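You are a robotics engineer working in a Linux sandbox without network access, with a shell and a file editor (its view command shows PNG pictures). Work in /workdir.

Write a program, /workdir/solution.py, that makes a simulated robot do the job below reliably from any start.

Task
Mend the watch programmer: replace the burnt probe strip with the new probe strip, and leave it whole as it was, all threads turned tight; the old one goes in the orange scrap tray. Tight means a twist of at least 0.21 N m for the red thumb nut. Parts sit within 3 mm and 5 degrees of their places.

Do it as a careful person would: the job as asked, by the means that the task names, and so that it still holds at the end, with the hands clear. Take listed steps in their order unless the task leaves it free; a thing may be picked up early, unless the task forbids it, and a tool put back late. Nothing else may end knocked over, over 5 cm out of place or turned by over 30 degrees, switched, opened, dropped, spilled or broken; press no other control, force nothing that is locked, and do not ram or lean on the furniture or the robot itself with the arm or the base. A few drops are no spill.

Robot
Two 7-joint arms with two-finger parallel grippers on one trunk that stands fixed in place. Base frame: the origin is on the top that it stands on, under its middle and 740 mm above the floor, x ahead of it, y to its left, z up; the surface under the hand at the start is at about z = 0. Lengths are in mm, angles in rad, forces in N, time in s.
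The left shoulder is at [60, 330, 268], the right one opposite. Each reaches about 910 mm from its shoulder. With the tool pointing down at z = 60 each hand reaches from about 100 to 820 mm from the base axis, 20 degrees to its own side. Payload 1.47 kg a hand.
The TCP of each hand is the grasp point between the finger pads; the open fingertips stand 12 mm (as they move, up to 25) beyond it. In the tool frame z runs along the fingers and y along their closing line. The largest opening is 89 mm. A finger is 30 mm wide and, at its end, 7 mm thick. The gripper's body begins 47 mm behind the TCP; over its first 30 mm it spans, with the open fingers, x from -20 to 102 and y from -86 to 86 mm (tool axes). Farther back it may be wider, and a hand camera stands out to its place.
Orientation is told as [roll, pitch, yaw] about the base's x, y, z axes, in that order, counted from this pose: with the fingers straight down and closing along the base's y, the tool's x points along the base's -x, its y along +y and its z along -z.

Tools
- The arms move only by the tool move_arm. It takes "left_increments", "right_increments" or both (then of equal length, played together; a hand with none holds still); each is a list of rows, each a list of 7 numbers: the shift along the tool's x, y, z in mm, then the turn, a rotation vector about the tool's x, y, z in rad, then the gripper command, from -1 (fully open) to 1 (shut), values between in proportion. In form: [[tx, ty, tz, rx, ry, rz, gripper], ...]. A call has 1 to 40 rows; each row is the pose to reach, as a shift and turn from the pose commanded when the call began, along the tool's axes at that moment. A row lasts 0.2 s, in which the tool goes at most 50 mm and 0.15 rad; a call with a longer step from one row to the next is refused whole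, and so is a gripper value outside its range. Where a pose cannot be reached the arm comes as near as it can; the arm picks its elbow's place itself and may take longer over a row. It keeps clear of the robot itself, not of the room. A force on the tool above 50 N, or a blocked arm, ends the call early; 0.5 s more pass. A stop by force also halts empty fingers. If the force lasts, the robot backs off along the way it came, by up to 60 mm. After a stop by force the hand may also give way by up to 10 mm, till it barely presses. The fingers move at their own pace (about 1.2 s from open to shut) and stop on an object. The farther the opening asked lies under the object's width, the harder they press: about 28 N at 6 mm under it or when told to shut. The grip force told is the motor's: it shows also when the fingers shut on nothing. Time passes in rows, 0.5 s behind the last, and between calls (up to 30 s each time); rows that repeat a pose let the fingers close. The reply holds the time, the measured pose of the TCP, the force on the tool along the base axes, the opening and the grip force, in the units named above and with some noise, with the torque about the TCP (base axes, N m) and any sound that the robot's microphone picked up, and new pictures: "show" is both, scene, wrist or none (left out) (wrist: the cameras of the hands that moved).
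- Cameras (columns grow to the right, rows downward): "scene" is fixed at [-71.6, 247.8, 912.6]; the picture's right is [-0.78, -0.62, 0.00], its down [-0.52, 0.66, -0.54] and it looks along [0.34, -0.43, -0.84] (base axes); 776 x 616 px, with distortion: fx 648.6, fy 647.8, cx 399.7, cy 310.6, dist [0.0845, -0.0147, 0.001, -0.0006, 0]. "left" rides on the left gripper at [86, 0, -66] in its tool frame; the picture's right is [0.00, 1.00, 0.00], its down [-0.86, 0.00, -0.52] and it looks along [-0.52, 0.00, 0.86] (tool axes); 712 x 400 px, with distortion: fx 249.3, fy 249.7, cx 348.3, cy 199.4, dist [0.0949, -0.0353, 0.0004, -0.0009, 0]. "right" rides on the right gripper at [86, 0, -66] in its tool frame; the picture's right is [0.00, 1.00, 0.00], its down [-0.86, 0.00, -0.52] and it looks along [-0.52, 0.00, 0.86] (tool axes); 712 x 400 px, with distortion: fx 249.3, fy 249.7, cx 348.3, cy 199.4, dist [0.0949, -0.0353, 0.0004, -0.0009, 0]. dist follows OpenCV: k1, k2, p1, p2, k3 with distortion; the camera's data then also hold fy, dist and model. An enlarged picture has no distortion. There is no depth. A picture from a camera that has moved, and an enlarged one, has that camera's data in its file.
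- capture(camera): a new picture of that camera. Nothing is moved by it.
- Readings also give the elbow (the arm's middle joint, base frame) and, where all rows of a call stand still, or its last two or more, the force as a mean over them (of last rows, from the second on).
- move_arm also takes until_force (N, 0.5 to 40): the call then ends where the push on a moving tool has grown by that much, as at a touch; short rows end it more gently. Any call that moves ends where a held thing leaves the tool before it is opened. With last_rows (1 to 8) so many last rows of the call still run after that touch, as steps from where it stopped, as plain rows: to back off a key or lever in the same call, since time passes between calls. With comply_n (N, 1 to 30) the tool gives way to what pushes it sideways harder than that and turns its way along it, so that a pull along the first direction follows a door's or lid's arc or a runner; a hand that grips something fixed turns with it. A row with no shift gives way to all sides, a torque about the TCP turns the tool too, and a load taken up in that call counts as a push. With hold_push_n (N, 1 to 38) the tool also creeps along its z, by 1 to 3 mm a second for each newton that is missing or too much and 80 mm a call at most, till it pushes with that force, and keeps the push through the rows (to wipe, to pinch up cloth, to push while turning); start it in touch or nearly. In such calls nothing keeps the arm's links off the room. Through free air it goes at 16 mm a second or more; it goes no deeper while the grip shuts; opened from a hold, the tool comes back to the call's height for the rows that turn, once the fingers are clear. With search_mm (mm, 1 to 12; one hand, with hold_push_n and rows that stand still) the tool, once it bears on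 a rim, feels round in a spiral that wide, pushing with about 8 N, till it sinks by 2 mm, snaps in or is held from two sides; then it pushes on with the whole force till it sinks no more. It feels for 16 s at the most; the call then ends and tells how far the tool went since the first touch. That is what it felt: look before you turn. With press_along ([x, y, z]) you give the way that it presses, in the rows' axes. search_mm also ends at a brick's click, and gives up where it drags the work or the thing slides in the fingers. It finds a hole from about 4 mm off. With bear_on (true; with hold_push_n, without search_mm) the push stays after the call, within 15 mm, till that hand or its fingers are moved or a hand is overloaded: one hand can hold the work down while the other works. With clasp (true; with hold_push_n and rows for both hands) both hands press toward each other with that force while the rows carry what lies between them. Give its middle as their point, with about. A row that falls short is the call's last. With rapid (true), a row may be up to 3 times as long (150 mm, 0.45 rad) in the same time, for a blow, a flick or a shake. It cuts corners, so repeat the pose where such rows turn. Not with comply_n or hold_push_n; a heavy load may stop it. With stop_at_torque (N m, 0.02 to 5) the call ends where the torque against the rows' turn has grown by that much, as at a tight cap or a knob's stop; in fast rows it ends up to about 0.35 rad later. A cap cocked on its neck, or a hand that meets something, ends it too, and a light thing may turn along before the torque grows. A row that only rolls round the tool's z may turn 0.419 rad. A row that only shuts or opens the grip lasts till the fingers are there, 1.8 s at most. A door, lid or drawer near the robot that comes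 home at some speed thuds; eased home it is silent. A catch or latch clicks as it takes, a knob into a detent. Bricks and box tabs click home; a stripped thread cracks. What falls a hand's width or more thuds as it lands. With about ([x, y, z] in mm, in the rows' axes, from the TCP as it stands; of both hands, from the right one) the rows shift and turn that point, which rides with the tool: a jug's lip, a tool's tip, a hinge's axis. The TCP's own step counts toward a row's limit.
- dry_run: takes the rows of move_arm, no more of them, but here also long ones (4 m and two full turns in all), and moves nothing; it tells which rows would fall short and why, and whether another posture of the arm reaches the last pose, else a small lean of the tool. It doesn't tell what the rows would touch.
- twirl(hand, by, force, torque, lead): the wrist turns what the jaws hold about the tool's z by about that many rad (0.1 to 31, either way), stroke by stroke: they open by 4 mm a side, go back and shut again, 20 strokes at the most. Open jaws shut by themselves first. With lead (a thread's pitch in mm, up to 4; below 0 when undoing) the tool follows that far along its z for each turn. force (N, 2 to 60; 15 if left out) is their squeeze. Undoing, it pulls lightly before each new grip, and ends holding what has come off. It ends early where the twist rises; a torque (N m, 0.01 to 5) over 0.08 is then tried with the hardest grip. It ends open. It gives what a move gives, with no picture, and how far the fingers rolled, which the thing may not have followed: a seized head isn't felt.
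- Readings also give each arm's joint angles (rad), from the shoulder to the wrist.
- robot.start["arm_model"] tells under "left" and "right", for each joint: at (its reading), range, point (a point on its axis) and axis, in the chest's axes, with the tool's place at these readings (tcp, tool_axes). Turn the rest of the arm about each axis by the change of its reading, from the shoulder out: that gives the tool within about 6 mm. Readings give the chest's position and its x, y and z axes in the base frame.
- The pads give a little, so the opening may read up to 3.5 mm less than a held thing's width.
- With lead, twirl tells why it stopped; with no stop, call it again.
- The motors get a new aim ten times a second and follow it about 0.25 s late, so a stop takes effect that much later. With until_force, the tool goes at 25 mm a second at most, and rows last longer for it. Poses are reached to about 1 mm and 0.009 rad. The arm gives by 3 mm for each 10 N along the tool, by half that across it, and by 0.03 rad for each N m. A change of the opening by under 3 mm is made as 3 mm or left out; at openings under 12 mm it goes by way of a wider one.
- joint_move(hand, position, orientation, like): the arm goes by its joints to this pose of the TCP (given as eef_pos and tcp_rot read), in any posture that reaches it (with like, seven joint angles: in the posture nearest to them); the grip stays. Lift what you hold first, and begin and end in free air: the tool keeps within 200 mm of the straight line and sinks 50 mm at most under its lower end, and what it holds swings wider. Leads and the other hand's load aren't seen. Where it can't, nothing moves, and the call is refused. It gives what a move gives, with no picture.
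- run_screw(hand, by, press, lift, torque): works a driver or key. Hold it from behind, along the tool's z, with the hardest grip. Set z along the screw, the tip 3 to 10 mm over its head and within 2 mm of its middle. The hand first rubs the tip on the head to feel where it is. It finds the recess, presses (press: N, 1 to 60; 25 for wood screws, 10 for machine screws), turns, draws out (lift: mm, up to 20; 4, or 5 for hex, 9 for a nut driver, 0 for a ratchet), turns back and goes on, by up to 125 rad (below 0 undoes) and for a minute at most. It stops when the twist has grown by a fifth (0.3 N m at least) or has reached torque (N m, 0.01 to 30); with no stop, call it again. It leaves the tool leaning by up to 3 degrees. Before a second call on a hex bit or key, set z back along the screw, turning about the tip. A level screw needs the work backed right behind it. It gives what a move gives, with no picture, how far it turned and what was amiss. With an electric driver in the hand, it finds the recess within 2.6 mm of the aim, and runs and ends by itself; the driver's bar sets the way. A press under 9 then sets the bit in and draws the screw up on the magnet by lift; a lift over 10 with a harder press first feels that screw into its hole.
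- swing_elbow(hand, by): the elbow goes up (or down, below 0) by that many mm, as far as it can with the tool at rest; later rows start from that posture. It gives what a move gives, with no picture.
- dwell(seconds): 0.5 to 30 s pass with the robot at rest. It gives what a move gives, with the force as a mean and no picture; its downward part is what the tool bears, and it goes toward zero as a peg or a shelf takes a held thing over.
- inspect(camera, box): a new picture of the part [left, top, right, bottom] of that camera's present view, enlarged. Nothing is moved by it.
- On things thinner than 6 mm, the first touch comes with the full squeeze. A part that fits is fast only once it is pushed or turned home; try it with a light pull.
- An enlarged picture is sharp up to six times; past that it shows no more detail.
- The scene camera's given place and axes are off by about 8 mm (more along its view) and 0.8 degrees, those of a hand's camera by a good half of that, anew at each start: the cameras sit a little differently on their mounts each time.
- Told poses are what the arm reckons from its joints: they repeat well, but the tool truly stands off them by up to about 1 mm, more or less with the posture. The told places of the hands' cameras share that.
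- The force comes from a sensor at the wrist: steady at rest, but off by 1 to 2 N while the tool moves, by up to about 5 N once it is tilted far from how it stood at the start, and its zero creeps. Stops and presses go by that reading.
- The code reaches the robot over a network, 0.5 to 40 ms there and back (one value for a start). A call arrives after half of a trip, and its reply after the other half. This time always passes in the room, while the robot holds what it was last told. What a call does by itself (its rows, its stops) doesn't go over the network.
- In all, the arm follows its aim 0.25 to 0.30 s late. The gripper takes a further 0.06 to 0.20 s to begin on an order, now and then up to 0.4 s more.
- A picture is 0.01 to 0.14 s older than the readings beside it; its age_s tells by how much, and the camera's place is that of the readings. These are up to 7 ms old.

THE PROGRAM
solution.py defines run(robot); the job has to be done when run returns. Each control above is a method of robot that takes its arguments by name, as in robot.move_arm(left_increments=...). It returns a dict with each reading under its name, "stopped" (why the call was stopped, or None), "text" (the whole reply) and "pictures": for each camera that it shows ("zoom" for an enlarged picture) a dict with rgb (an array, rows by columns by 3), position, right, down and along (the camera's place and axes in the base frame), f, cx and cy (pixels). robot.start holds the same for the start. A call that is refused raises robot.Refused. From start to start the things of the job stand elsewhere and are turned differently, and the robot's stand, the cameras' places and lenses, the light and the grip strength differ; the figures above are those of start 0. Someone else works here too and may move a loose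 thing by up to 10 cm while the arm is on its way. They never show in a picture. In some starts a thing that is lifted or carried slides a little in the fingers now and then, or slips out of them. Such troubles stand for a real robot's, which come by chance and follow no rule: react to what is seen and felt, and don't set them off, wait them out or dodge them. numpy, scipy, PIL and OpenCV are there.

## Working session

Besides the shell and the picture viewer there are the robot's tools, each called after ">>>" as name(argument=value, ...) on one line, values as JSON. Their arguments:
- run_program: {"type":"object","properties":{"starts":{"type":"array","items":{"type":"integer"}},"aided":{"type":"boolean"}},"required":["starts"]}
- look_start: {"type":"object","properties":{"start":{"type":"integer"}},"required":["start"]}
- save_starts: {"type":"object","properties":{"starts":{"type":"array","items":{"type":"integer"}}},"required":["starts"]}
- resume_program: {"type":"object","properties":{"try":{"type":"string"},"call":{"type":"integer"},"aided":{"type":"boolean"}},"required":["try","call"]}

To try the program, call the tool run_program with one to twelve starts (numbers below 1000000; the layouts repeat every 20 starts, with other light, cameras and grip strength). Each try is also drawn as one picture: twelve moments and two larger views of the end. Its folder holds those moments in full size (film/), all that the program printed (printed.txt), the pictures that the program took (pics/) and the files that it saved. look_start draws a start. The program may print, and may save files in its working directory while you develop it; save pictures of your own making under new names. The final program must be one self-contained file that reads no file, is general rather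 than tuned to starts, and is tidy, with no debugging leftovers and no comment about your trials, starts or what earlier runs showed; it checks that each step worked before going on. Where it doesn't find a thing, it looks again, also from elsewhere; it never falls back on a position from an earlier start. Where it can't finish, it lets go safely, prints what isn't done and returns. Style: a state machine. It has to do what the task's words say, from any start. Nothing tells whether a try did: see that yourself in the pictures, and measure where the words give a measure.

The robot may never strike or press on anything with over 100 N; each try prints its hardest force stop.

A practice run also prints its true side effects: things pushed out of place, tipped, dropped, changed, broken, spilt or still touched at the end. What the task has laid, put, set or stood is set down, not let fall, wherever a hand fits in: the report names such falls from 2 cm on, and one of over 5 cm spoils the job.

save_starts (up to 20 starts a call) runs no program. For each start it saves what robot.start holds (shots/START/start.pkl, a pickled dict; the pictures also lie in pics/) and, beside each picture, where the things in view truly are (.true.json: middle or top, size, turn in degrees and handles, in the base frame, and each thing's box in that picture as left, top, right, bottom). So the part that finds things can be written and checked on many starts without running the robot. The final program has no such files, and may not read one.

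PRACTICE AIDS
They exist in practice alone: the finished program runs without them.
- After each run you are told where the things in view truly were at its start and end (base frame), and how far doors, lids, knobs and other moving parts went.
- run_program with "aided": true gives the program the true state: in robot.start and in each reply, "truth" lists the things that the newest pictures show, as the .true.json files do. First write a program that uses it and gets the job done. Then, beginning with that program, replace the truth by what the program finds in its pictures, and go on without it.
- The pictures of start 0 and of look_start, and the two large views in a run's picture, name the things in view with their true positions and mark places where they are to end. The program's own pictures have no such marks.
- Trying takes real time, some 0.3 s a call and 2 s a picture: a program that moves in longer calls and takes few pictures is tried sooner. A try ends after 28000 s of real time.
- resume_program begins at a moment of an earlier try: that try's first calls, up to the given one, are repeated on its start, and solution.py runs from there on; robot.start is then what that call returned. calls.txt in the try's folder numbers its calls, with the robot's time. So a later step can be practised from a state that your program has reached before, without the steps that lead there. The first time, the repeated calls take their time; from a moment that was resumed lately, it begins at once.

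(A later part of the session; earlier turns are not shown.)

```bash
cd /workdir && cat src/50_arm.py && sed -n 300,470p src/70_job.py
```

```text
# ---------------------------------------------------------------- arms

SHOULDER, UPPER_ARM, FOREARM = 268.0, 297.0, 351.0
WRIST, WRIST_OFFSET = 250.0, 76.0    # behind the TCP, and aside from the tool's axis


def line(start, end, step=45.0, angle=0.14):
    """Poses from start to end, evenly spaced."""
    way = inverse(start) @ end
    six = np.r_[way[:3, 3], rotvec(way[:3, :3])]
    count = int(np.ceil(max(np.linalg.norm(six[:3]) / step, np.linalg.norm(six[3:]) / angle, 1e-6)))
    return [start @ nudge(six * (k + 1) / count) for k in range(count)]


def finger_length(opening):
    """How far the fingertips stand beyond the TCP."""
    return np.interp(opening, (30, 40, 55, 70, 89), (25, 24.2, 21.7, 18.5, 12))


class Arm:
    """One arm with its gripper and camera. pose is where it is, aim where it was told to be."""

    ROWS = 40
    GIVE = 0.35     # mm for each N along the tool

    def __init__(self, robot, side):
        model = robot.start["arm_model"][side]
        self.robot, self.side = robot, side
        self.base = np.add(model["point"][0], robot.start["chest position"])[:2]
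        self.mirror = np.sign(model["axis"][0][2])
        self.camera = Camera()
        self.opening = WIDE_OPEN
        self.beyond = []    # poses that it fell short of
        self.read(robot.start)
        self.aim = self.pose
        first = View(robot.start["pictures"][side], self.camera)
        self.mount = inverse(self.pose) @ first.told

    def read(self, reply):
        def reading(name):
            return np.array(reply[f"{self.side}_{name}"], float)

        self.pose = frame(reading("eef_pos"), Rotation.from_euler("xyz", reading("tcp_rot")).as_matrix() @ TOOL_AT_ZERO)
        self.force = reading("mean force" if f"{self.side}_mean force" in reply else "wrist_force")
        self.torque = reading("ft_torque")
        self.width = float(reading("grip_width"))
        self.is_wound_up = abs(reading("joint angles")[2]) > 1.5
        self.sway = apart(reading("elbow"), self.elbow(self.pose[None])[0])

    def bearing(self, poses):
        """The direction from the arm's base to these poses."""
        return np.arctan2(poses[..., 1, 3] - self.base[1], poses[..., 0, 3] - self.base[0])

    def roll(self, poses):
        """The turn of the last joint at these poses: zero with the camera facing away from the base."""
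        return wrap(np.arctan2(poses[..., 1, 0], poses[..., 0, 0]) - self.bearing(poses))

    def elbow(self, poses):
        """These poses of the tool, moved to where the elbow is with them if it stands straight above the arm."""
        wrists = poses @ shift(z=-WRIST)
        out, up = np.linalg.norm(wrists[:, :2, 3] - self.base, axis=1) - WRIST_OFFSET, wrists[:, 2, 3] - SHOULDER
        span, bearing = np.hypot(out, up), self.bearing(wrists)
        cosine = (span ** 2 + UPPER_ARM ** 2 - FOREARM ** 2) / (2 * span * UPPER_ARM)
        rise = np.arctan2(up, out) + np.arccos(np.clip(cosine, -1, 1))
        upper_arms = np.column_stack([np.cos(rise) * np.cos(bearing), np.cos(rise) * np.sin(bearing), np.sin(rise)])
        wrists[:, :3, 3] = np.r_[self.base, SHOULDER] + UPPER_ARM * upper_arms
        return wrists

    def rows(self, poses, openings):
        rows, last = [], np.zeros(3)
        for pose, opening in zip(poses, openings):
            way = inverse(self.aim) @ pose
            vector = rotvec(way[:3, :3])
            longer = vector * (1 - 2 * np.pi / max(np.linalg.norm(vector), 1e-9))
            last = min(vector, longer, key=lambda choice: np.linalg.norm(choice - last))
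            rows.append(np.round([*way[:3, 3], *last, 1 - 2 * opening / WIDE_OPEN], 5).tolist())
        return {f"{self.side}_increments": rows}

    def follow(self, poses, openings=None, **stops):
        """Go through the poses, one a row. Tells whether one of the stops ended the move."""
        openings = openings or [self.opening] * len(poses)
        for first in range(0, len(poses), self.ROWS):
            batch = slice(first, first + self.ROWS)
            reply = self.robot.move_arm(**self.rows(poses[batch], openings[batch]), **stops)
            self.read(reply)
            self.aim, self.opening = poses[batch][-1], openings[batch][-1]
            stopped, short = reply["stopped"], "out of reach" in reply["text"]
            if stopped or (short and np.abs(self.aim - self.pose).max() > 3):
                self.aim = self.pose
                if stopped and "left the tool" in stopped:
                    raise Slipped(f"it slipped out of the {self.side} hand")
                if stopped and stops and "blocked" not in stopped:
                    return True
                self.beyond.append(poses[-1])
                raise OutOfReach(stopped or f"the {self.side} arm falls short")
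        return False

    def venture(self, poses, is_by_wall):
        """Go through the poses; where the arm falls short, come back the same way.

        The elbow sways aside as the tool rolls, so it is raised first, and by a wall again after each bit of roll.
        """
        trail = [self.aim] + poses
        bits = np.abs(np.diff(self.roll(np.array(trail)))).cumsum() // 0.6 * is_by_wall
        try:
            for bit in np.unique(bits):
                if self.sway > (40 if is_by_wall else 150):
                    self.read(self.robot.swing_elbow(hand=self.side, by=200))
                self.follow([pose for pose, own in zip(poses, bits) if own == bit])
        except OutOfReach:
            last = int(np.argmin([np.linalg.norm((pose - self.pose)[:3] * (150, 150, 150, 1)) for pose in trail]))
            self.follow(line(self.aim, trail[last]) + trail[last::-1])
            raise

    def glide(self, goal, step=45.0, rest=0, **stops):
        return self.follow(line(self.aim, goal, step) + [goal] * rest, **stops)

    def settle(self, goal):
        """Go to a pose in free air, and take out what the arm falls short of it."""
        self.glide(goal, step=20, rest=1)
        for _ in range(2):
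            miss = inverse(goal) @ self.pose
            if np.abs(miss[:2, 3]).max() < 0.35 and np.abs(rotvec(miss[:3, :3])).max() < 0.003:
                break
            self.aim = self.pose
            self.glide(goal, rest=1)

    def sink(self, level, step, force):
        """Go straight down to a level, past what only rubs, till something bears the tool up."""
        before = self.pose[2, 3]
        while before > level + 1 and self.glide(at_height(self.aim, level), step, until_force=force):
            if self.pose[2, 3] > before - 1:
                return
            before = self.pose[2, 3]

    def feel_in(self, push, reach):
        """Bear down and feel round in a spiral till the held thing sinks in."""
        if not self.follow([self.aim] * 3, hold_push_n=push, search_mm=reach):
            self.aim = raised(self.pose, -self.GIVE * push)

    def feel_play(self, start, reach):
        """Lean the held thing to four sides against what it sits in. Gives the pose in the middle of its play."""
        middle = start
        for way in (shift(x=reach), shift(y=reach)):
            ends = []
            for side in (way, inverse(way)):
                self.glide(middle @ side, step=reach, rest=1)
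                ends.append(inverse(middle) @ self.pose)
            middle = middle @ flat(*np.mean(ends, 0)[:2, 3], 0, np.mean([heading(end) for end in ends]))
        return middle

    def grip(self, opening):
        self.follow([self.aim], [opening])

    def jump(self, goal):
        """Go by the joints, into the posture with the elbow straight above the arm."""
        like = [self.mirror * self.bearing(goal), 0, 0, 2.0, 0, 1.2, -self.mirror * self.roll(goal)]
        orientation = Rotation.from_matrix(goal[:3, :3] @ TOOL_AT_ZERO).as_euler("xyz")
        reply = self.robot.joint_move(hand=self.side, position=goal[:3, 3].tolist(),
                                      orientation=orientation.tolist(), like=[float(angle) for angle in like])
        self.read(reply)
        self.aim = self.pose if reply["stopped"] else goal
        if reply["stopped"]:
            raise Setback(reply["stopped"])

    def try_out(self, poses):
        """Make sure, without moving, that the arm can go through these poses."""
        if "fall short" in self.robot.dry_run(**self.rows(poses, [self.opening] * len(poses)))["text"]:
            self.beyond.append(poses[-1])
            raise OutOfReach(f"the {self.side} arm would fall short")

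    def fingers(self):
        """The fingers as blinds for the hand's camera."""
        inner, tip = self.width / 2, finger_length(self.width) + 2
        boxes = [((-15, inner - 1, -60), (15, inner + 16, tip)), ((-13, inner + 10, -70), (13, inner + 32, tip - 42))]
        return [(pose, *box) for pose in (self.pose, self.pose @ spin(z=np.pi)) for box in boxes]

    def look(self):
        """A view from the hand's camera, with its place reckoned from the TCP's."""
        view = View(self.robot.capture(camera=self.side)["pictures"][self.side], self.camera, self.fingers())
        self.pose = frame(self.pose[:3, 3], view.told[:3, :3] @ self.mount[:3, :3].T)
        view.told = self.pose @ self.mount
        return view
        """Which way the present step turns a nut that is on its stud."""
        return DO_UP if self.steps[0].twist and self.part.place is Place.SEAT else UNDO

    def stroke_window(self, arm):
        """The middle of the best range of rolls for turning the nut on its stud, and what it costs."""
        middles, seat = np.linspace(-0.8, 0.8, 9), self.seat_for(arm)
        costs = [self.room.strain(arm, np.array([self.at_stud(arm, seat, middle + roll)
                                                 for roll in np.linspace(-STROKE / 2, STROKE / 2, 9)]),
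                                  self.part.opening, self.room.fixtures()).max() for middle in middles]
        return middles[np.argmin(costs)], min(costs)

    @staticmethod
    def at_stud(arm, nut, roll):
        return downward(*nut[:2, 3], nut[2, 3] + NUT.grip_height, arm.bearing(nut) + roll)

    def grips(self, arm, target):
        """The ways to hold the part on its way to the target: its pose in the tool's frame, and what that costs."""
        pose = self.pose_for(arm)
        if self.on_stud(pose):
            roll, cost = self.stroke_window(arm)
            return [(inverse(self.at_stud(arm, pose, roll - self.sense() * STROKE / 2)) @ pose, cost)]
        ways = self.tipped_grips(arm) if self.part.lean else self.upright_grips(target)
        place = self.room.place_under(pose)
        at = None if place is Place.SEAT and self.part.place is not Place.SEAT else place
        obstacles = self.room.fixtures() + self.room.things(self.part, at)
        strains = self.room.strain(arm, np.array([pose @ way for way, _ in ways]), self.part.opening, obstacles)
        return [(inverse(way), cost + strain) for (way, cost), strain in zip(ways, strains)]

    def has_grip(self):
        return any(np.isfinite(cost) for arm in self.arms for _, cost in self.grips(arm, Place.TABLE))

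    def upright_grips(self, target):
        """The tool's poses on a part that stands on its foot, each with its cost.

        To get it out of a tight spot, a long part may be taken far from its middle; but not the loaded plate.
        """
        kind, places = self.part.kind, self.part.kind.grip_places
        if not kind.is_small and (self.is_askew() or self.part.place is target):
            places = [x for x in kind.places_round(0) if kind is not PLATE or abs(x) <= 40]
        return [(downward(0, 0, kind.grip_height, side) @ shift(x), 0.4 * rank)
                for side in (NUT_SIDES if kind is NUT else (0, np.pi)) for rank, x in enumerate(places)]

    def tipped_grips(self, arm):
        """The same for a part that has tipped over. Best are the grips with which it can be righted."""
        kind, lean = self.part.kind, self.part.lean
        if kind.is_small:
            sides = [0] if lean < HEAD_DOWN else NUT_SIDES if kind is NUT else np.arange(4) * np.pi / 2
            plain = itertools.product(np.arange(24) * np.pi / 12, (0, 7, -7))
            return ([(spin(z=side) @ pitched(PITCH_RANGE[0]), 0) for side in sides]
                    + [(spin(z=side) @ shift(x) @ pitched(0), 25 + abs(x)) for side, x in plain])
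        height = max(apply(kind.lie(lean), kind.size[2] / 2 * UP)[2] + OVERHAND, 26)
        faces_away = {side: arm.mirror * np.sin(lean) * np.cos(side) > 0.5 for side in (0, np.pi)}
        return [(downward(0, 0, height, side) @ shift(x), 0.4 * rank + 4 * faces_away[side])
                for side in faces_away for rank, x in enumerate(kind.places_round(HANDS_APART / 2))]

    def goals(self, arm, held, start, target):
        """Poses of the part at the target, and what each costs the arm with the part held like this."""
        room, kind = self.room, self.part.kind
        if target is Place.TABLE:
            poses, costs = room.parking(arm, self.part, held, start)
            return [(poses[k], costs[k]) for k in np.argsort(costs)[:40:4]]
        home = raised(room.tray, TRAY_FLOOR) if target is Place.TRAY else self.seat_for(arm)
        if kind is NUT:
            roll, cost = self.stroke_window(arm)
            return [(flat(*home[:3, 3], heading(self.at_stud(arm, home, roll + STROKE / 2) @ held)), cost)]
        poses = [home @ spin(z=2 * np.pi * k / kind.symmetry) for k in range(kind.symmetry)]
        obstacles = room.fixtures() + room.things(self.part, target)
        return list(zip(poses, room.strain(arm, np.array(poses) @ inverse(held), self.part.opening, obstacles)))

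    def righted(self, held):
        """The same grip for setting the part down: a hand that leant back over a small part then leans forward."""
        if self.part.kind.is_small and self.part.lean and held[0, 2] < -0.1:
            return inverse(pitched(min(self.part.lean + PITCH_RANGE[0], PITCH_RANGE[1])))
        return held

    def choose(self, grips, target):
        """Settle on the one of these grips (arm, held, cost, tool pose) that has the best way to the target."""
        part, best = self.part, np.inf
        options = [(cost + more, arm, held, tool, goal) for arm, held, cost, tool in grips
                   for goal, more in self.goals(arm, self.righted(held), tool, target) if np.isfinite(more)]
        for cost, arm, held, tool, goal in sorted(options, key=lambda option: option[0]):
            balls = np.vstack([hand_balls(part.kind.size[1]), load_balls(part.kind, self.righted(held))])
            if cost < best and (way := self.room.route(arm, tool, goal @ inverse(self.righted(held)), balls, part)):
                if cost + way[0] < best:
                    best, self.arm, self.held, self.goal, self.target = cost + way[0], arm, held, goal, target
        return best < np.inf

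    def choose_anew(self, target):
        """With the part in hand, settle on a goal at the target."""
        return self.choose([(self.arm, self.held, 0, self.arm.aim)], target)

    def choose_grip(self, target):
        """Settle on the arm, the grip and the goal at the target. Tells whether there are any."""
        grips = [(arm, held, cost + 0.3 * (arm is not self.arm), self.pose_for(arm) @ inverse(held))
                 for arm in self.arms for held, cost in self.grips(arm, target) if np.isfinite(cost)]
        grips.sort(key=lambda grip: grip[2])
        if target is Place.TABLE:
            return any(self.choose(grips[first:first + 4], target) for first in (0, 4, 8))
        return self.choose(grips, target)

    def is_nest_shut_in(self):
        """Whether the part is a module whose plate lies where no hand gets at its nest."""
        plate, held = self.part.carrier, inverse(downward(0, 0, MODULE.grip_height, 0))
        return plate and plate.place is Place.TABLE and all(
            np.isinf(cost) for arm in self.arms for _, cost in self.goals(arm, held, None, Place.SEAT))

    def plan(self):
        """A part goes by the table if it lies askew, or if no arm reaches both it and its place."""
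        self.plans += 1
        target = Place.TABLE if self.is_askew() and self.steps[0].place is Place.SEAT else self.steps[0].place
        if target is Place.SEAT and self.is_nest_shut_in() and self.clear_away([self.plate]):
            return State.NEXT
        if self.choose_grip(target) or self.choose_grip(Place.TABLE):
            return State.SIGHT
        if self.part.place is not Place.SEAT:
            return State.MAKE_ROOM
        raise Setback(f"no hand can take the {self.part.name} to its place")

    # ------------------------------------------------------------ seeing the part

    def hover(self, tool):
        """Where the hand looks from at a part that it grips with this pose: if it can, so that it sees both ends."""
        kind = self.part.kind
        above = raised(downward(*tool[:3, 3], heading(tool)), 50 if kind.is_small else 95)
        best = self.easiest([above @ shift(max(kind.size[0] / 2 - 96 + self.held[0, 3], 0)), above], reluctance=5)
        return above if best is None else best

    def look_twice(self):
        """The hand's view from where it is, and one from a step aside, which gives depth."""
        arm = self.arm
        views = [arm.look()]
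        aside = self.easiest([arm.aim @ shift(*step) for step in ((0, 60, -10), (0, -60, -10), (-50, 0, -10))])
        if aside is not None:
            arm.glide(aside, rest=1)
            views.append(arm.look())
        return views

    def locate(self, views, guess, reach=0):
        """The part near the guess in a hand's views, or within reach of it by its colour; None if it isn't there.

        One view can't tell how high the part lies, so it is taken to lie as high as the guess.
        """
        kind, room, guesses, depth = self.part.kind, self.room, [guess], len(views) > 1
        if reach:
            score, spot = kind.blot.find(views, Chart.around(guess, reach + kind.size[0] / 2),
                                         blinds=room.blinds(self.part, Place.TRAY))
            if score > 0.3 and (apart(spot, guess) > 10 or abs(spot[:3, 0] @ guess[:3, 1]) > 0.06):
                guesses.append(levelled(facing_like(spot, guess), TRAY_FLOOR * (room.place_under(spot) is Place.TRAY)))
        fits = []
        for each in guesses:
            if self.on_stud(each):
                spans, freedom = (1.5, 1.5, 3 * depth, 0, 0, 0), (0.7, 0.7, 3 * depth, 0, 0, 0.1)
            elif each[2, 3] > TRAY_FLOOR + 2:
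                spans = (3, 3, 4.5 * depth, 0, 0.035 * depth, 0.012)
                freedom = (2, 2, 3 * depth, 0.02 * depth, 0.02 * depth, 0.02)
            else:
                spans, freedom = (12, 7.5, 0, 0, 0, 0.06 * (kind is not NUT)), (3, 3, 0, 0, 0, 0.1)
            fits.append(fit(kind, each, views, spans, freedom))
        pose, share = max(fits, key=lambda pair: pair[1])
        return pose if share > max(GOOD_FIT - 0.03 * self.setbacks, 0.45) else None

    def note(self, pose):
        """Keep the part's pose, and the place that it is in with that pose."""
        part, room = self.part, self.room
        place, feet = room.place_under(pose), apply(pose, part.kind.underside)
        floor = TRAY_FLOOR * (place is Place.TRAY)
        is_flat = feet[:, 2].max() < floor + 6 and tilt(pose) < 0.22
        off = apply(inverse(self.seat_for(self.arm)) @ pose, part.kind.ends)
        if place is Place.SEAT or np.abs(off.mean(0)).max() < 5:
            place = Place.SEAT
            print("   off", off.round(1).tolist())
```

```bash
cd /workdir && sed -n 470,626p src/70_job.py; cat src/60_planning.py
```

```text
            print("   off", off.round(1).tolist())
            is_low = off[:, 2].max() < (NEST_PLAY[2] if part.carrier else 4)
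            is_in = is_low and not part.lean and max(abs(off[:, 0].mean()), *np.abs(off[:, 1])) < 3
        elif place is Place.TRAY and self.steps[0].place is Place.TRAY:
            is_in = np.all(np.abs(apply(inverse(room.tray), feet)) < (120, 50, 25))
        else:
            is_in = is_flat and not part.lean
        part.pose, part.place = levelled(pose, floor) if is_flat else pose, place if is_in else None

    def sight(self):
        """Look at the part from above the planned grip."""
        arm, part = self.arm, self.part
        guess = self.pose_for(arm)
        self.travel(self.hover(guess @ inverse(self.held)))
        if self.is_askew():
            return State.PICK_UP
        pose = self.locate([arm.look()], guess, 130 * (self.room.place_under(guess) is not Place.SEAT))
        if pose is None:
            raise Setback(f"the {part.name} isn't where it was")
        if self.on_stud(pose):
            pose = frame(pose[:3, 3], guess[:3, :3])
        self.note(pose)
        return State.NEXT if apart(pose, guess) > 12 or abs(wrap(heading(pose) - heading(guess))) > 0.2 else State.GRASP

    # ------------------------------------------------------------ taking it

    def approach(self):
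        """Bring the open fingers to just above the part. Gives the tool's pose for the grip."""
        arm, tool = self.arm, self.part.pose @ inverse(self.held)
        arm.try_out([raised(tool, 30), tool])
        arm.opening = self.part.opening
        arm.glide(tool @ shift(z=-45))
        arm.settle(tool @ shift(z=-22))
        return tool

    def pick_up(self):
        """Take a part that lies askew. A small one that has tipped over is turned toward upright on its way."""
        arm, part, tool = self.arm, self.part, self.approach()
        if arm.glide(tool, step=3.5, until_force=6):
            if arm.pose[2, 3] > tool[2, 3] + 7:
                raise Setback(f"the fingers meet something beside the {part.name}")
            arm.glide(raised(arm.aim, finger_length(0) - finger_length(arm.width)))    # they grow longer as they shut
        arm.grip(NEARLY_SHUT)
        if not NEARLY_SHUT + 3 < arm.width < part.kind.size[1] + 10:
            raise Setback(f"the fingers don't have the {part.name}")
        self.held, self.clarity, self.holding = self.righted(inverse(arm.pose) @ part.pose), 0.0, True
        return State.LIFT

    def clear_away(self, neighbours):
        """Put in a step that takes one of these out of the part's way. Tells whether a hand can take any."""
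        part = self.part
        for self.part in [each for each in neighbours if (part, each) not in self.cleared]:
            if self.choose_grip(Place.TABLE):
                self.cleared.add((part, self.part))
                hemmed_in = self.part if self.part is part.carrier else part
                self.room.taken.append((part, (hemmed_in.pose, *hemmed_in.kind.box, 50)))
                self.part.is_in_the_way = True
                self.steps.insert(0, Step(self.part, Place.TABLE))
                return True
        self.part = part
        return False

    def make_room(self):
        """Where no hand gets a grip on a part, have a neighbour taken out of the way, or push the part into the open."""
        with supposing(self.room.neighbours(self.part, 45), pose=None):
            is_hemmed_in = self.has_grip()
        if (is_hemmed_in or not self.best_push()) and self.clear_away(self.room.neighbours(self.part, 110)):
            return State.NEXT
        return State.PUSH

    def best_push(self):
        """The best push after which a hand can take the part: the arm, and the tool's first and last pose; or None."""
        ways = [(*way, arm) for arm in self.arms for way in self.room.pushes(arm, self.part)]
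        for _, start, end, stance, arm in sorted(ways, key=lambda way: way[0]):
            with supposing([self.part], pose=stance):
                if self.has_grip():
                    return arm, start, end
        return None

    def push(self):
        """Push the part into the open with the shut fingers. The hand may lean, to get behind it."""
        if not (way := self.best_push()):
            raise Setback(f"no hand gets at the {self.part.name}")
        self.arm, start, end = way
        arm = self.arm
        self.travel(erect(start))
        arm.try_out([raised(start, 110), start, end])
        arm.grip(0)
        arm.glide(raised(start, 110), step=25)
        arm.settle(raised(start, 30))
        is_stopped = arm.glide(start, step=3, until_force=4)
        if not is_stopped:
            arm.glide(end, step=5, until_force=8)
            self.part.pose = shift(*(arm.pose - start)[:2, 3]) @ self.part.pose
            arm.follow(line(arm.aim, start, step=4)[:2])
        arm.glide(raised(arm.aim, 110), step=10)
        arm.glide(erect(arm.aim), step=25)
        arm.grip(self.part.opening)
        if is_stopped:
            arm.beyond.append(start)
            raise Setback(f"the fingers meet something beside the {self.part.name}")
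        return State.FIND

    def turn_over(self):
        """Hand a long part that has tipped over to the other arm, which takes it a quarter turn farther round."""
        giver, taker, part = self.arm, self.room.other(self.arm), self.part
        body = self.held @ part.kind.lie(part.lean)
        along, _, depth = apply(body, part.kind.size[2] / 2 * UP)
        grip = shift(HANDS_APART * np.sign(along), 0, depth) @ spin(x=-giver.mirror * np.pi / 2) @ shift(z=-OVERHAND)
        stances = {lean: inverse(grip) @ body @ inverse(part.kind.lie(lean)) for lean in QUARTER_LEANS}
        lean = max(stances, key=lambda each: tilt(stances[each]))
        offer = self.room.meeting(giver, grip, load_balls(part.kind, body), part)
        self.travel(offer)
        taker.opening = part.kind.breadth(lean) + 22
        try:
            self.steer(taker, offer @ grip @ shift(z=-STAND_OFF))
            taker.settle(giver.pose @ grip @ shift(z=-50))
            if taker.glide(giver.pose @ grip, step=4, until_force=7):
                raise Setback(f"the {taker.side} fingers meet the {part.name}")
            taker.grip(NEARLY_SHUT)
            if not NEARLY_SHUT + 3 < taker.width < part.kind.breadth(lean) + 3:
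                raise Setback(f"the {taker.side} fingers don't get the {part.name}")
            self.arm, self.held, part.lean = taker, stances[lean], lean
        finally:
            free = self.room.other(self.arm)
            free.grip(free.width + 22)
            free.glide(free.aim @ shift(z=-STAND_OFF), step=25)
        if not self.choose_anew(Place.TABLE):
            raise Setback(f"there is no room to lay the {part.name} down")
        return State.CARRY

    def grasp(self):
        arm, part, kind, tool = self.arm, self.part, self.part.kind, self.approach()
        pose = self.locate([arm.look()], part.pose)
        if pose is None or apart(pose, part.pose) > 4:
            raise Setback(f"the {part.name} is no longer under the hand")
        if arm.glide(tool, step=3.5, until_force=7) and arm.pose[2, 3] > tool[2, 3] + 2:
            raise Setback(f"the fingers meet something beside the {part.name}")
        arm.grip(kind.squeeze)
        if not kind.is_between(arm.width):
            raise Setback(f"the fingers don't have the {part.name}")
        if self.on_stud(part.pose) and self.sense() == DO_UP:
            return State.TIGHTEN
        self.learn_hold()
        if self.on_stud(part.pose):
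            return State.UNSCREW
        self.holding, part.place = True, None
        return State.LIFT

    def learn_hold(self):
        """See how the part sits in the fingers while it still rests, as its height and pitch are known then."""
        arm, kind = self.arm, self.part.kind
        views, guess = [arm.look()], self.held.copy()
        guess[[0, 2], 3] = (inverse(arm.pose) @ self.part.pose)[[0, 2], 3]
        pose, _ = fit(kind, arm.pose @ guess, views, (0, 0, 0, 0, 0, 0) if kind is not NUT else (3, 3, 0, 0, 0, 0),
                      (0.05, 1, 0, 0, 0, 0.01) if kind is not NUT else (1.5, 1.5, 0, 0, 0, 0.1))
        seen, self.clarity = refine(kind.shape, pose, views, IN_HAND if kind is not NUT else NUT_IN_HAND)


# ---------------------------------------------------------------- room to move in

CARRY_FLOOR = 24.0
MARGIN = 9.0
POINT = np.zeros((1, 4))       # a ball of no size
PITCH_RANGE = (-0.25, 1.15)    # of a hand at the table
BASE_BOX, TRAY_BOX = ((-140, -55, 0), (140, 55, 35)), ((-130, -60, 0), (130, 60, 34))
HANDS_APART, STAND_OFF = 80.0, 120.0    # in a hand-over: along the part, and before they meet
OVERHAND = 18.0                         # how far the TCP is from the middle of a long part that has tipped over


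def hand_balls(opening):
    """The hand as balls (x, y, z, radius) in the tool's frame."""
    half, tip = opening / 2, finger_length(opening)
    one_side = [(-7, half + 4, tip - 6, 6), (7, half + 4, tip - 6, 6), (0, half + 9, tip - 26, 16),
                (0, half + 16, -30, 22), (0, half + 18, -66, 24), (0, 35, -100, 42)]
    middle = [(84, 0, -68, 24), (55, 0, -95, 28), (0, 0, -70, 24), (0, 0, -150, 52), (0, 0, -210, 70), (0, 0, -270, 90)]
    return np.array(one_side + [(x, -y, z, r) for x, y, z, r in one_side] + middle, float)


def pitched(angle):
    """A tool pose that has a small part on the table between its pads, pitched by the angle with the camera rising."""
    height = 2 + 25 * np.cos(angle) + 15 * abs(np.sin(angle))
    return shift(-16 * np.sin(angle), 0, height) @ spin(x=np.pi) @ spin(y=angle)


def erect(pose):
    """The pose with the fingers down, above the low things, from which the tool swings over a leaning pose."""
    return downward(*(pose @ shift(z=-WRIST))[:2, 3], 170, heading(pose))


def pushers():
    """The poses of a shut hand that pushes along x with its fingertips just over the origin, and their costs."""
    leans = [(0, 0)] + list(itertools.product((0.25, 0.5), np.arange(8) * np.pi / 4))
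    corners = [(x, y, 0) for x in (-15, 15) for y in (-7, 7)]
    poses, costs = [], []
    for (lean, toward), roll, aside in itertools.product(leans, np.arange(4) * np.pi / 2, (0, 7, -7, 14, -14)):
        tip = spin(-lean * np.sin(toward), lean * np.cos(toward)) @ downward(0, 0, 0, roll)
        ahead, _, heights = apply(tip, corners).T
        if heights[ahead > ahead.max() - 2].min() < heights.min() + 3.6:    # or else it would ride up on the part
            poses.append(shift(0, aside, 5 - heights.min()) @ tip @ shift(z=-finger_length(0)))
            costs.append(4 * lean + abs(aside) / 4)
    return np.array(poses), np.array(costs)


def load_balls(kind, held):
    points = apply(held, kind.underside)
    return np.column_stack([points, np.zeros(len(points))])


def clearance(poses, balls, obstacles):
    """For each pose, the least gap between the balls and the obstacles (pose, low, high, rounding)."""
    centres = (poses[:, :3, :3] @ balls[:, :3].T + poses[:, :3, 3:]).transpose(1, 0, 2).astype(np.float32)
    gaps = np.full(centres.shape[1:], np.inf, np.float32)
    for pose, low, high, rounding in obstacles:
        back = inverse(pose @ shift(*np.add(low, high) / 2)).astype(np.float32)
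        local = np.tensordot(back[:3, :3], centres, 1) + back[:3, 3, None, None]
        outside = np.maximum(np.abs(local) - np.subtract(high, low).astype(np.float32)[:, None, None] / 2, 0)
        gaps = np.minimum(gaps, np.sqrt((outside ** 2).sum(0)) - rounding)
    return (gaps - balls[:, 3]).min(1)


def lowest_free(poses, floor, balls, obstacles):
    """How far each pose has to be raised, from floor on, for the balls to clear the obstacles; infinite if in vain."""
    need = np.full(len(poses), np.inf)
    for z in np.r_[np.arange(floor, floor + 130, 6.0), np.arange(floor + 130, 420, 20.0)]:
        left = np.flatnonzero(np.isinf(need))
        if len(left):
            need[left[clearance(raised(poses[left], z), balls, obstacles) > MARGIN]] = z
    return need


def leeway(arm, poses):
    """How much nearer to its own base the arm could bring its hand, at the height of these poses."""
    reach = np.linalg.norm((poses @ shift(z=-WRIST))[:, :2, 3] - arm.base, axis=1)
    return reach - np.interp(poses[:, 2, 3], (25, 60, 120), (185, 172, 155))


class Room:
    """What stands on the table, and which poses and ways are good for the arms."""

    def __init__(self, arms, parts):
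        self.arms, self.parts = arms, parts
        self.device = self.tray = self.leaflet = None
        self.chart = Chart()
        self.bare = self.inland = None
        self.walls = []
        self.taken = []      # boxes on the table, each with the only part that may still be put there

    def other(self, arm):
        return self.arms[arm is self.arms[0]]

    def place_under(self, pose):
        for place, centre, half in ((Place.SEAT, self.device, (139, 54)), (Place.TRAY, self.tray, (130, 60))):
            if np.all(np.abs((inverse(centre) @ pose)[:2, 3]) < half):
                return place
        return Place.TABLE

    def map_table(self, views):
        """Note how far each cell is from anything that isn't bare table, and from the table's outline."""
        bare = np.any([self.chart.paint(view, brown, 0) > 0.5 for view in views], 0)
        bare = ndimage.binary_opening(ndimage.binary_closing(bare, border_value=1), iterations=3)
        labels, _ = ndimage.label(bare)
        table = labels == np.bincount(labels[bare]).argmax()
        outline = cv2.fillConvexPoly(np.zeros(bare.shape, np.uint8),
                                     cv2.convexHull(cv2.findNonZero(table.astype(np.uint8))), 1)
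        self.bare, self.inland = (ndimage.distance_transform_edt(mask) * self.chart.cell for mask in (table, outline))
        right, back, _ = np.percentile(apply(inverse(self.device), self.chart.points[table]), 99.8, axis=0)
        self.walls = [(self.device, low, np.add(low, 4000), 0) for low in ((right, -2000, -2000), (-2000, back, -2000))]

    def fixtures(self):
        """The leaflet, the camera stand, the arms' columns and the walls behind and to the right of the table."""
        half = LEAFLET_WIDTH / 2 + 6
        boxes = [(self.leaflet @ spin(x=LEAFLET_LEAN), (-half, 0, -170), (half, LEAFLET_SLOPE + 10, 0), 5),
                 (frame(), (0, 0, 0), (0, 0, 700), 48), (frame(), (0, 0, 150), (0, 0, 200), 70)]
        for arm in self.arms:
            boxes += [(shift(*arm.base), (0, 0, 0), (0, 0, 300), 48), (shift(*arm.base), (0, 0, 270), (0, 0, 300), 85)]
        return boxes + self.walls

    def things(self, but=None, at=None):
        """The low things, but for one part and for what makes up the place that the hand is at."""
        passed = [but]
        if at is Place.SEAT and but.carrier:
            passed, at = [but, but.carrier], None
        elif at in (Place.SEAT, Place.TRAY):
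            passed += [part for part in self.parts if part.place is at]
        boxes = [(part.pose, *part.kind.box, 0) for part in self.parts if part not in passed and part.pose is not None]
        if at is not Place.SEAT:
            boxes += [(self.device, *BASE_BOX, 0), (self.device, (-160, -9, 0), (160, 9, 9), 0)]
            boxes += [(self.device, (x - 9, -9, 0), (x + 9, 9, STUD_TOP), 0) for x in (-STUD_X, STUD_X)]
        return boxes + (hollow(self.tray, *TRAY_BOX, 3) if at is Place.TRAY else [(self.tray, *TRAY_BOX, 0)])

    def blinds(self, but=None, at=None):
        return [box[:3] for box in self.fixtures()[:1] + self.walls + self.things(but, at)]

    def volume(self, centre, views, part):
        """The space round a place that a part is sought in. Others of its kind are hidden from the views."""
        bodies = [(each.pose @ each.kind.lie(each.lean), each.kind) for each in self.parts
                  if each is not part and each.pose is not None]
        for view in views:
            view.blinds += [(pose, *kind.box) for pose, kind in bodies if kind is part.kind]
        others = self.fixtures() + [(pose, *solid) for pose, kind in bodies for solid in kind.shape.solids]
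        return Volume(centre, views, others + [(self.device, *BASE_BOX)] + hollow(self.tray, *TRAY_BOX, 10),
                      others + hollow(self.device, *BASE_BOX, 2) + hollow(self.tray, *TRAY_BOX, 17),
                      lambda points: self.chart.at(self.inland, points) > 0)

    def nooks(self, part):
        """The ways that a long part may lie tight along the programmer's base: stances and leans."""
        return [(self.device @ shift(x, side * (57 + part.kind.breadth(lean) / 2)), lean)
                for x in range(-96, 97, 48) for side in (-1, 1) for lean in QUARTER_LEANS]

    def likelihood(self, part, stance, lean):
        """How well a way to lie agrees with what is under the part, and with how it was left."""
        feet = apply(stance, part.kind.underside)
        on_base = is_within(feet * (1, 1, 0) + UP, [(self.device, (-134, -50, 0), (134, 50, 35))])
        gaps = feet[:, 2] - 35 * on_base
        sunk, is_afloat = ramp(-gaps.min() - 0.3 * np.ptp(feet[:, 2]), 1.5, 4), gaps.min() > 6 and not on_base.any()
        change = inverse(part.pose @ part.kind.lie(part.lean)) @ stance @ part.kind.lie(lean)
        is_as_left = tilt(change) < 0.6 and np.linalg.norm(change[:3, 3]) < 14
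        return (1.6 if is_as_left else 0.8 if lean else 1.0) * (1 - 0.7 * sunk) * (0.6 if is_afloat else 1.0)

    def is_by_wall(self, arm):
        return clearance(shift(*arm.base)[None], POINT, self.walls).item() < UPPER_ARM + 110

    def cramp(self, arm, poses):
        """How near the elbow comes to a wall, or the hand to the other shoulder: from 0 for clear to 1 for touching.

        With the hand close to the arm's base, the elbow has to stand aside.
        """
        from_wall = clearance(arm.elbow(poses), POINT, self.walls) - 130 * ramp(leeway(arm, poses), 40, 10)
        from_shoulder = np.linalg.norm((poses @ shift(z=-90))[:, :3, 3] - np.r_[self.other(arm).base, SHOULDER], axis=1)
        return np.maximum(ramp(from_wall, 160, 115), ramp(from_shoulder, 220, 195))

    def strain(self, arm, poses, opening, obstacles):
        """How awkward each pose is for the arm; infinite where it is out of reach or the hand has no room."""
        places = (poses @ shift(z=-WRIST))[:, :2, 3]
        other = self.other(arm)
        reach, roll = np.linalg.norm(places - arm.base, axis=1), np.abs(arm.roll(poses))
        from_other, from_stand = np.linalg.norm(places - other.base, axis=1), np.linalg.norm(places, axis=1)
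        gap, cramp, spare = clearance(poses, hand_balls(opening), obstacles), self.cramp(arm, poses), leeway(arm, poses)
        cost = (4 * ramp(spare, 85, -10) ** 2 + 3 * ramp(reach, 480, 700) ** 2 + 2 * ramp(roll, 1.5, 2.7) ** 2
                + 4 * ramp(from_other, 290, 160) ** 2 + 3 * ramp(from_stand, 190, 110) ** 2 + 3 * ramp(gap, 25, 0) ** 2)
        for pose in arm.beyond:
            is_near = np.linalg.norm(poses[:, :3, 3] - pose[:3, 3], axis=1) < 60
            cost += 6 * (is_near & (poses[:, :2, 1] @ pose[:2, 1] > 0.8))
        possible = ((spare > 0) & (reach < 700) & (roll < 2.7) & (places[:, 0] > 60) & (from_other > 160)
                    & (from_stand > 110) & (gap > 1) & (cramp < 1))
        return np.where(possible, cost + 3 * cramp, np.inf)

    def route(self, arm, start, goal, balls, but=None):
        """The lowest and shortest way from start to goal: what it costs, and its waypoints. None if there is none."""
        rolls, chord = (arm.roll(start), arm.roll(goal)), (goal - start)[:2, 3]
        shares = np.linspace(0, 1, int(max(apart(start, goal) / 22, abs(rolls[1] - rolls[0]) / 0.14)) + 2)
        ways = []
        for bulge, delay in itertools.product((0, -0.2, 0.2, -0.45, 0.45), (1.0, 2.5, 0.4)):
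            spokes = (start[:2, 3] - arm.base + np.outer(shares, chord)
                      + np.outer(bulge * np.sin(np.pi * shares), (-chord[1], chord[0])))
            reach = np.linalg.norm(spokes, axis=1)
            least, most = (np.interp(shares, (0, 0.3, 0.7, 1), (reach[0], limit, limit, reach[-1]))
                           for limit in (225, 600))
            spokes *= (np.clip(reach, least, most) / reach)[:, None]
            azimuths = np.arctan2(spokes[:, 1], spokes[:, 0]) + rolls[0] + (rolls[1] - rolls[0]) * shares ** delay
            ways.append([downward(*place, 0, azimuth) for place, azimuth in zip(arm.base + spokes, azimuths)])
        ways, depth = np.array(ways), (balls[:, 2] + balls[:, 3]).max()
        floor = np.interp(shares, (0, 1), (start[2, 3], goal[2, 3])) if but is None else goal[2, 3] * (shares == 1)
        fixtures = [(*box[:3], box[3] + min(clearance(np.array([start, goal]), balls, [box]).min() - MARGIN - 2, 0))
                    for box in self.fixtures()]    # the way may be as close to them as its ends are
        need = lowest_free(ways.reshape(-1, 4, 4), CARRY_FLOOR + depth, balls, fixtures + self.things(but))
        need = ndimage.maximum_filter1d(need.reshape(len(ways), -1), 3, axis=1)
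        need = np.maximum(need, np.maximum(floor, min(start[2, 3], goal[2, 3])))
        ways[:, :, 2, 3] = np.minimum(np.maximum.accumulate(need, 1), np.maximum.accumulate(need[:, ::-1], 1)[:, ::-1])
        is_even = np.linalg.norm(np.diff(ways[:, :, :2, 3], axis=1), axis=2).max(1) < 60
        ways = ways[np.isfinite(need).all(1) & is_even]
        if not len(ways):
            return None
        strides = sum(lever * np.linalg.norm(np.diff(ways[:, :, :3, column], axis=1), axis=2)
                      for column, lever in ((3, 1), (0, 75)))
        costs = (strides * (ways[:, 1:, 2, 3] - depth + 30)).sum(1) / 20000
        costs += [self.cramp(arm, way).sum() for way in ways]
        return costs.min(), [*ways[costs.argmin()], goal]

    def parking(self, arm, part, held, start):
        """Poses of the part on bare table with room round it, and what each costs from the tool's start."""
        places = self.chart.points[::4, ::4].reshape(-1, 3)
        places = places[(self.chart.at(self.bare, places) > 30) & (self.chart.at(self.inland, places) > 90)
                        & (np.linalg.norm(places - start[:3, 3], axis=1) < 480)]
        poses = np.repeat([spin(z=heading(self.device) + yaw) for yaw in np.arange(16) * np.pi / 8], len(places), 0)
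        poses[:, :3, 3] = np.tile(places, (16, 1))
        load = load_balls(part.kind, frame())
        feet = np.einsum("nij,mj->nmi", poses[:, :3, :3], load[:, :3]) + poses[:, None, :3, 3]
        poses = poses[self.chart.at(self.bare, feet).min(1) > 14]
        obstacles = self.fixtures() + self.things(part) + [box for owner, box in self.taken if owner is not part]
        gaps = clearance(poses, load, obstacles)
        poses, gaps = poses[gaps > 26], gaps[gaps > 26]
        tools = poses @ inverse(held)
        way = np.linalg.norm(tools[:, :2, 3] - start[:2, 3], axis=1) + 80 * np.abs(arm.roll(tools) - arm.roll(start))
        behind = apply(inverse(self.leaflet), poses[:, :3, 3])[:, 1]
        cost = self.strain(arm, tools, part.opening, obstacles) + ramp(gaps, 50, 25) + 3 * ramp(behind, -60, 60)
        if part.kind.is_small and part.lean:
            cost += np.abs(arm.roll(poses)) + sum(self.strain(arm, poses @ pitched(angle), part.opening, obstacles)
                                                  for angle in (PITCH_RANGE[0], 0))
        elif part.needs_turning_over and part.lean % np.pi:    # with this grip, the next hand-over would turn it back
            cost += np.minimum(self.strain(arm, tools @ spin(z=np.pi), part.opening, obstacles),
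                               self.strain(self.other(arm), tools, part.opening, obstacles))
        elif not part.lean and abs(held[0, 3]) > 16:    # next time it is to be taken by its middle
            middles = [poses @ downward(0, 0, part.kind.grip_height, side) for side in (0, np.pi)]
            cost += np.min([self.strain(arm, each, part.opening, obstacles) for each in middles], 0)
        return poses, cost + way / 250

    def neighbours(self, part, within):
        """The loose parts that lie close by this one, the closest first."""
        feet = np.array([part.pose @ shift(*point) for point in part.kind.underside])
        gaps = {each: clearance(feet, POINT, [(each.pose, *each.kind.box, 0)]).min() for each in self.parts
                if each is not part and each.pose is not None and each.place in (Place.TABLE, None)}
        return sorted((each for each in gaps if gaps[each] < within), key=gaps.get)

    def pushes(self, arm, part):
        """The ways to push a part into the open: what each costs, the tool's first and last pose, and the part's."""
        kind, stance, breadth = part.kind, part.pose, part.kind.breadth(part.lean)
        things, (hands, extras) = self.fixtures() + self.things(part, Place.TRAY), pushers()
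        beside = [box for box in things if apply(box[0], box[2])[2] > stance[2, 3] + 4 or box[1][2] < 0]
        feet = np.array([stance @ shift(x, y * breadth / kind.size[1], 5) for x, y, _ in kind.underside])
        for direction in np.linspace(0, 2 * np.pi, 12 if kind.is_small else 4, endpoint=False):
            along, depth = heading(stance) + direction, breadth if abs(np.sin(direction)) > 0.7 else kind.size[0]
            starts = levelled(stance @ spin(z=direction) @ shift(-depth / 2 - 26), stance[2, 3]) @ hands
            shoves = np.array([shift(far * np.cos(along), far * np.sin(along)) for far in range(0, 200, 25)])
            gaps = np.array([np.minimum(clearance(shove @ feet, POINT, beside), 40) for shove in shoves])
            is_free = ((gaps.min(1) > min(gaps[0].min() - 3, 8))
                       & (self.chart.at(self.inland, (shoves @ stance)[:, :3, 3]) > 20))
            costs = self.strain(arm, np.array([erect(start) for start in starts]), 0, things)
            for k, shove in enumerate(shoves):
                if k and not is_free[k - 1]:
                    break
                tools = shove @ starts
                costs = np.where(leeway(arm, tools) > 25, np.maximum(costs, self.strain(arm, tools, 0, things)), np.inf)
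                best = (costs + extras).argmin()
                if k > 1 and np.isfinite(costs[best]):
                    cost = costs[best] + extras[best] + k / 2 - gaps[k - 1].mean() / 2
                    yield cost, starts[best], tools[best], shoves[k - 1] @ stance

    def meeting(self, giver, grip, load, part):
        """The giver's pose for a hand-over between the arms, where grip is the taker's pose in its tool's frame.

        Both tools tilt alike, each with its wrist toward its own arm.
        """
        obstacles = self.fixtures() + self.things(part)
        offers = np.array([flat(x, 0, z, 0) @ spin(x=np.pi + giver.mirror * np.pi / 4)
                           for x in (340, 400, 460) for z in range(100, 400, 40)])
        offers = offers[clearance(offers, load, obstacles) > 30]
        cost = offers[:, 2, 3] / 100 + sum(self.strain(arm, poses @ shift(z=back), WIDE_OPEN, obstacles)
                                           for arm, poses in ((giver, offers), (self.other(giver), offers @ grip))
                                           for back in (0, -STAND_OFF))
        if np.isinf(cost.min()):
            raise OutOfReach("there is no room for a hand-over")
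        return offers[cost.argmin()]
```

```bash
cd /workdir && cp -r src dev/src068 && python3 dev/lint.py; ./build.sh dev/debug.py && wc -l solution.py && tail -5 solution.py && cat dev/sm.sh dev/dr.sh dev/res.sh build.sh
```

```text
2644 solution.py
        pickle.dump(saved, open("states.pkl", "wb")); pickle.dump(JOINTS, open("joints.pkl", "wb"))
def tname(part): return "watch module" if part.carrier else part.name.replace("left ", "").replace("right ", "")
def true_of(job, name, near):
    c=[t for t in job.robot.truth if name in t["name"] and "centre" in t]
    return min(c,key=lambda t:np.linalg.norm(np.array(t["centre"])-near)) if c else None
#!/bin/bash
# summary of runs: dev/sm.sh 027
for d in /workdir/runs/$1_start*; do echo "== $(basename $d)"; grep -E "Setback|MOVED|sound|Traceback|Error|SUMMARY|left the tool|passed its limit|doesn't look" $d/log.txt | cut -c1-${2:-130} | head -${3:-14}; done
#!/bin/bash
# drop summary
for d in /workdir/runs/$1_start${2:-*}; do echo "== $(basename $d)"; grep -E "Setback|MOVED|Traceback|Error|SUMMARY|left the tool|passed its limit" $d/log.txt | grep -v "let go" | sed 's/SUMMARY //; s/Setback in /! /; s/thumb nut/nut/g; s/probe //g; s/\. / /g; s/\.\]/]/g; s/\.0\b//g; s/  */ /g' | cut -c1-105 | uniq -c | sed 's/^ *1 //' | head -${3:-24}; done
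#!/bin/bash
# dev/res.sh "RUN:CALL RUN:CALL" [python lines...]: build for a resume; cuts down the state files for that
cd /workdir; python3 - "$1" > /tmp/res.py <<'PY'
import sys,pickle,os
out=[]
for a in sys.argv[1].split():
    r,c=a.split(':'); c=int(c); d=f'/workdir/runs/cut/{r}_{c}'
    if not os.path.exists(d+'/states.pkl'):
        os.makedirs(d,exist_ok=True); s=pickle.load(open(f'/workdir/runs/{r}/states.pkl','rb'))
        pickle.dump({-1:s.get(-1,{}),c:s[c]},open(d+'/states.pkl','wb'))
    out.append((f'cut/{r}_{c}',c))
print('RESUME=%r'%out)
PY
shift; for l in "$@"; do echo "$l" >> /tmp/res.py; done
echo "DROP_CHANCE=0" > /tmp/nodrop.py
./build.sh dev/debug.py dev/drop.py /tmp/nodrop.py dev/old.py /tmp/res.py
#!/bin/bash
# without arguments: the clean program; with arguments: development build with these files appended
cd /workdir
if [ $# -eq 0 ]; then cat src/*.py | grep -v 'print("   \|^DEBUG = ' > solution.py; else cat src/*.py "$@" > solution.py; fi
python3 -m py_compile solution.py
```

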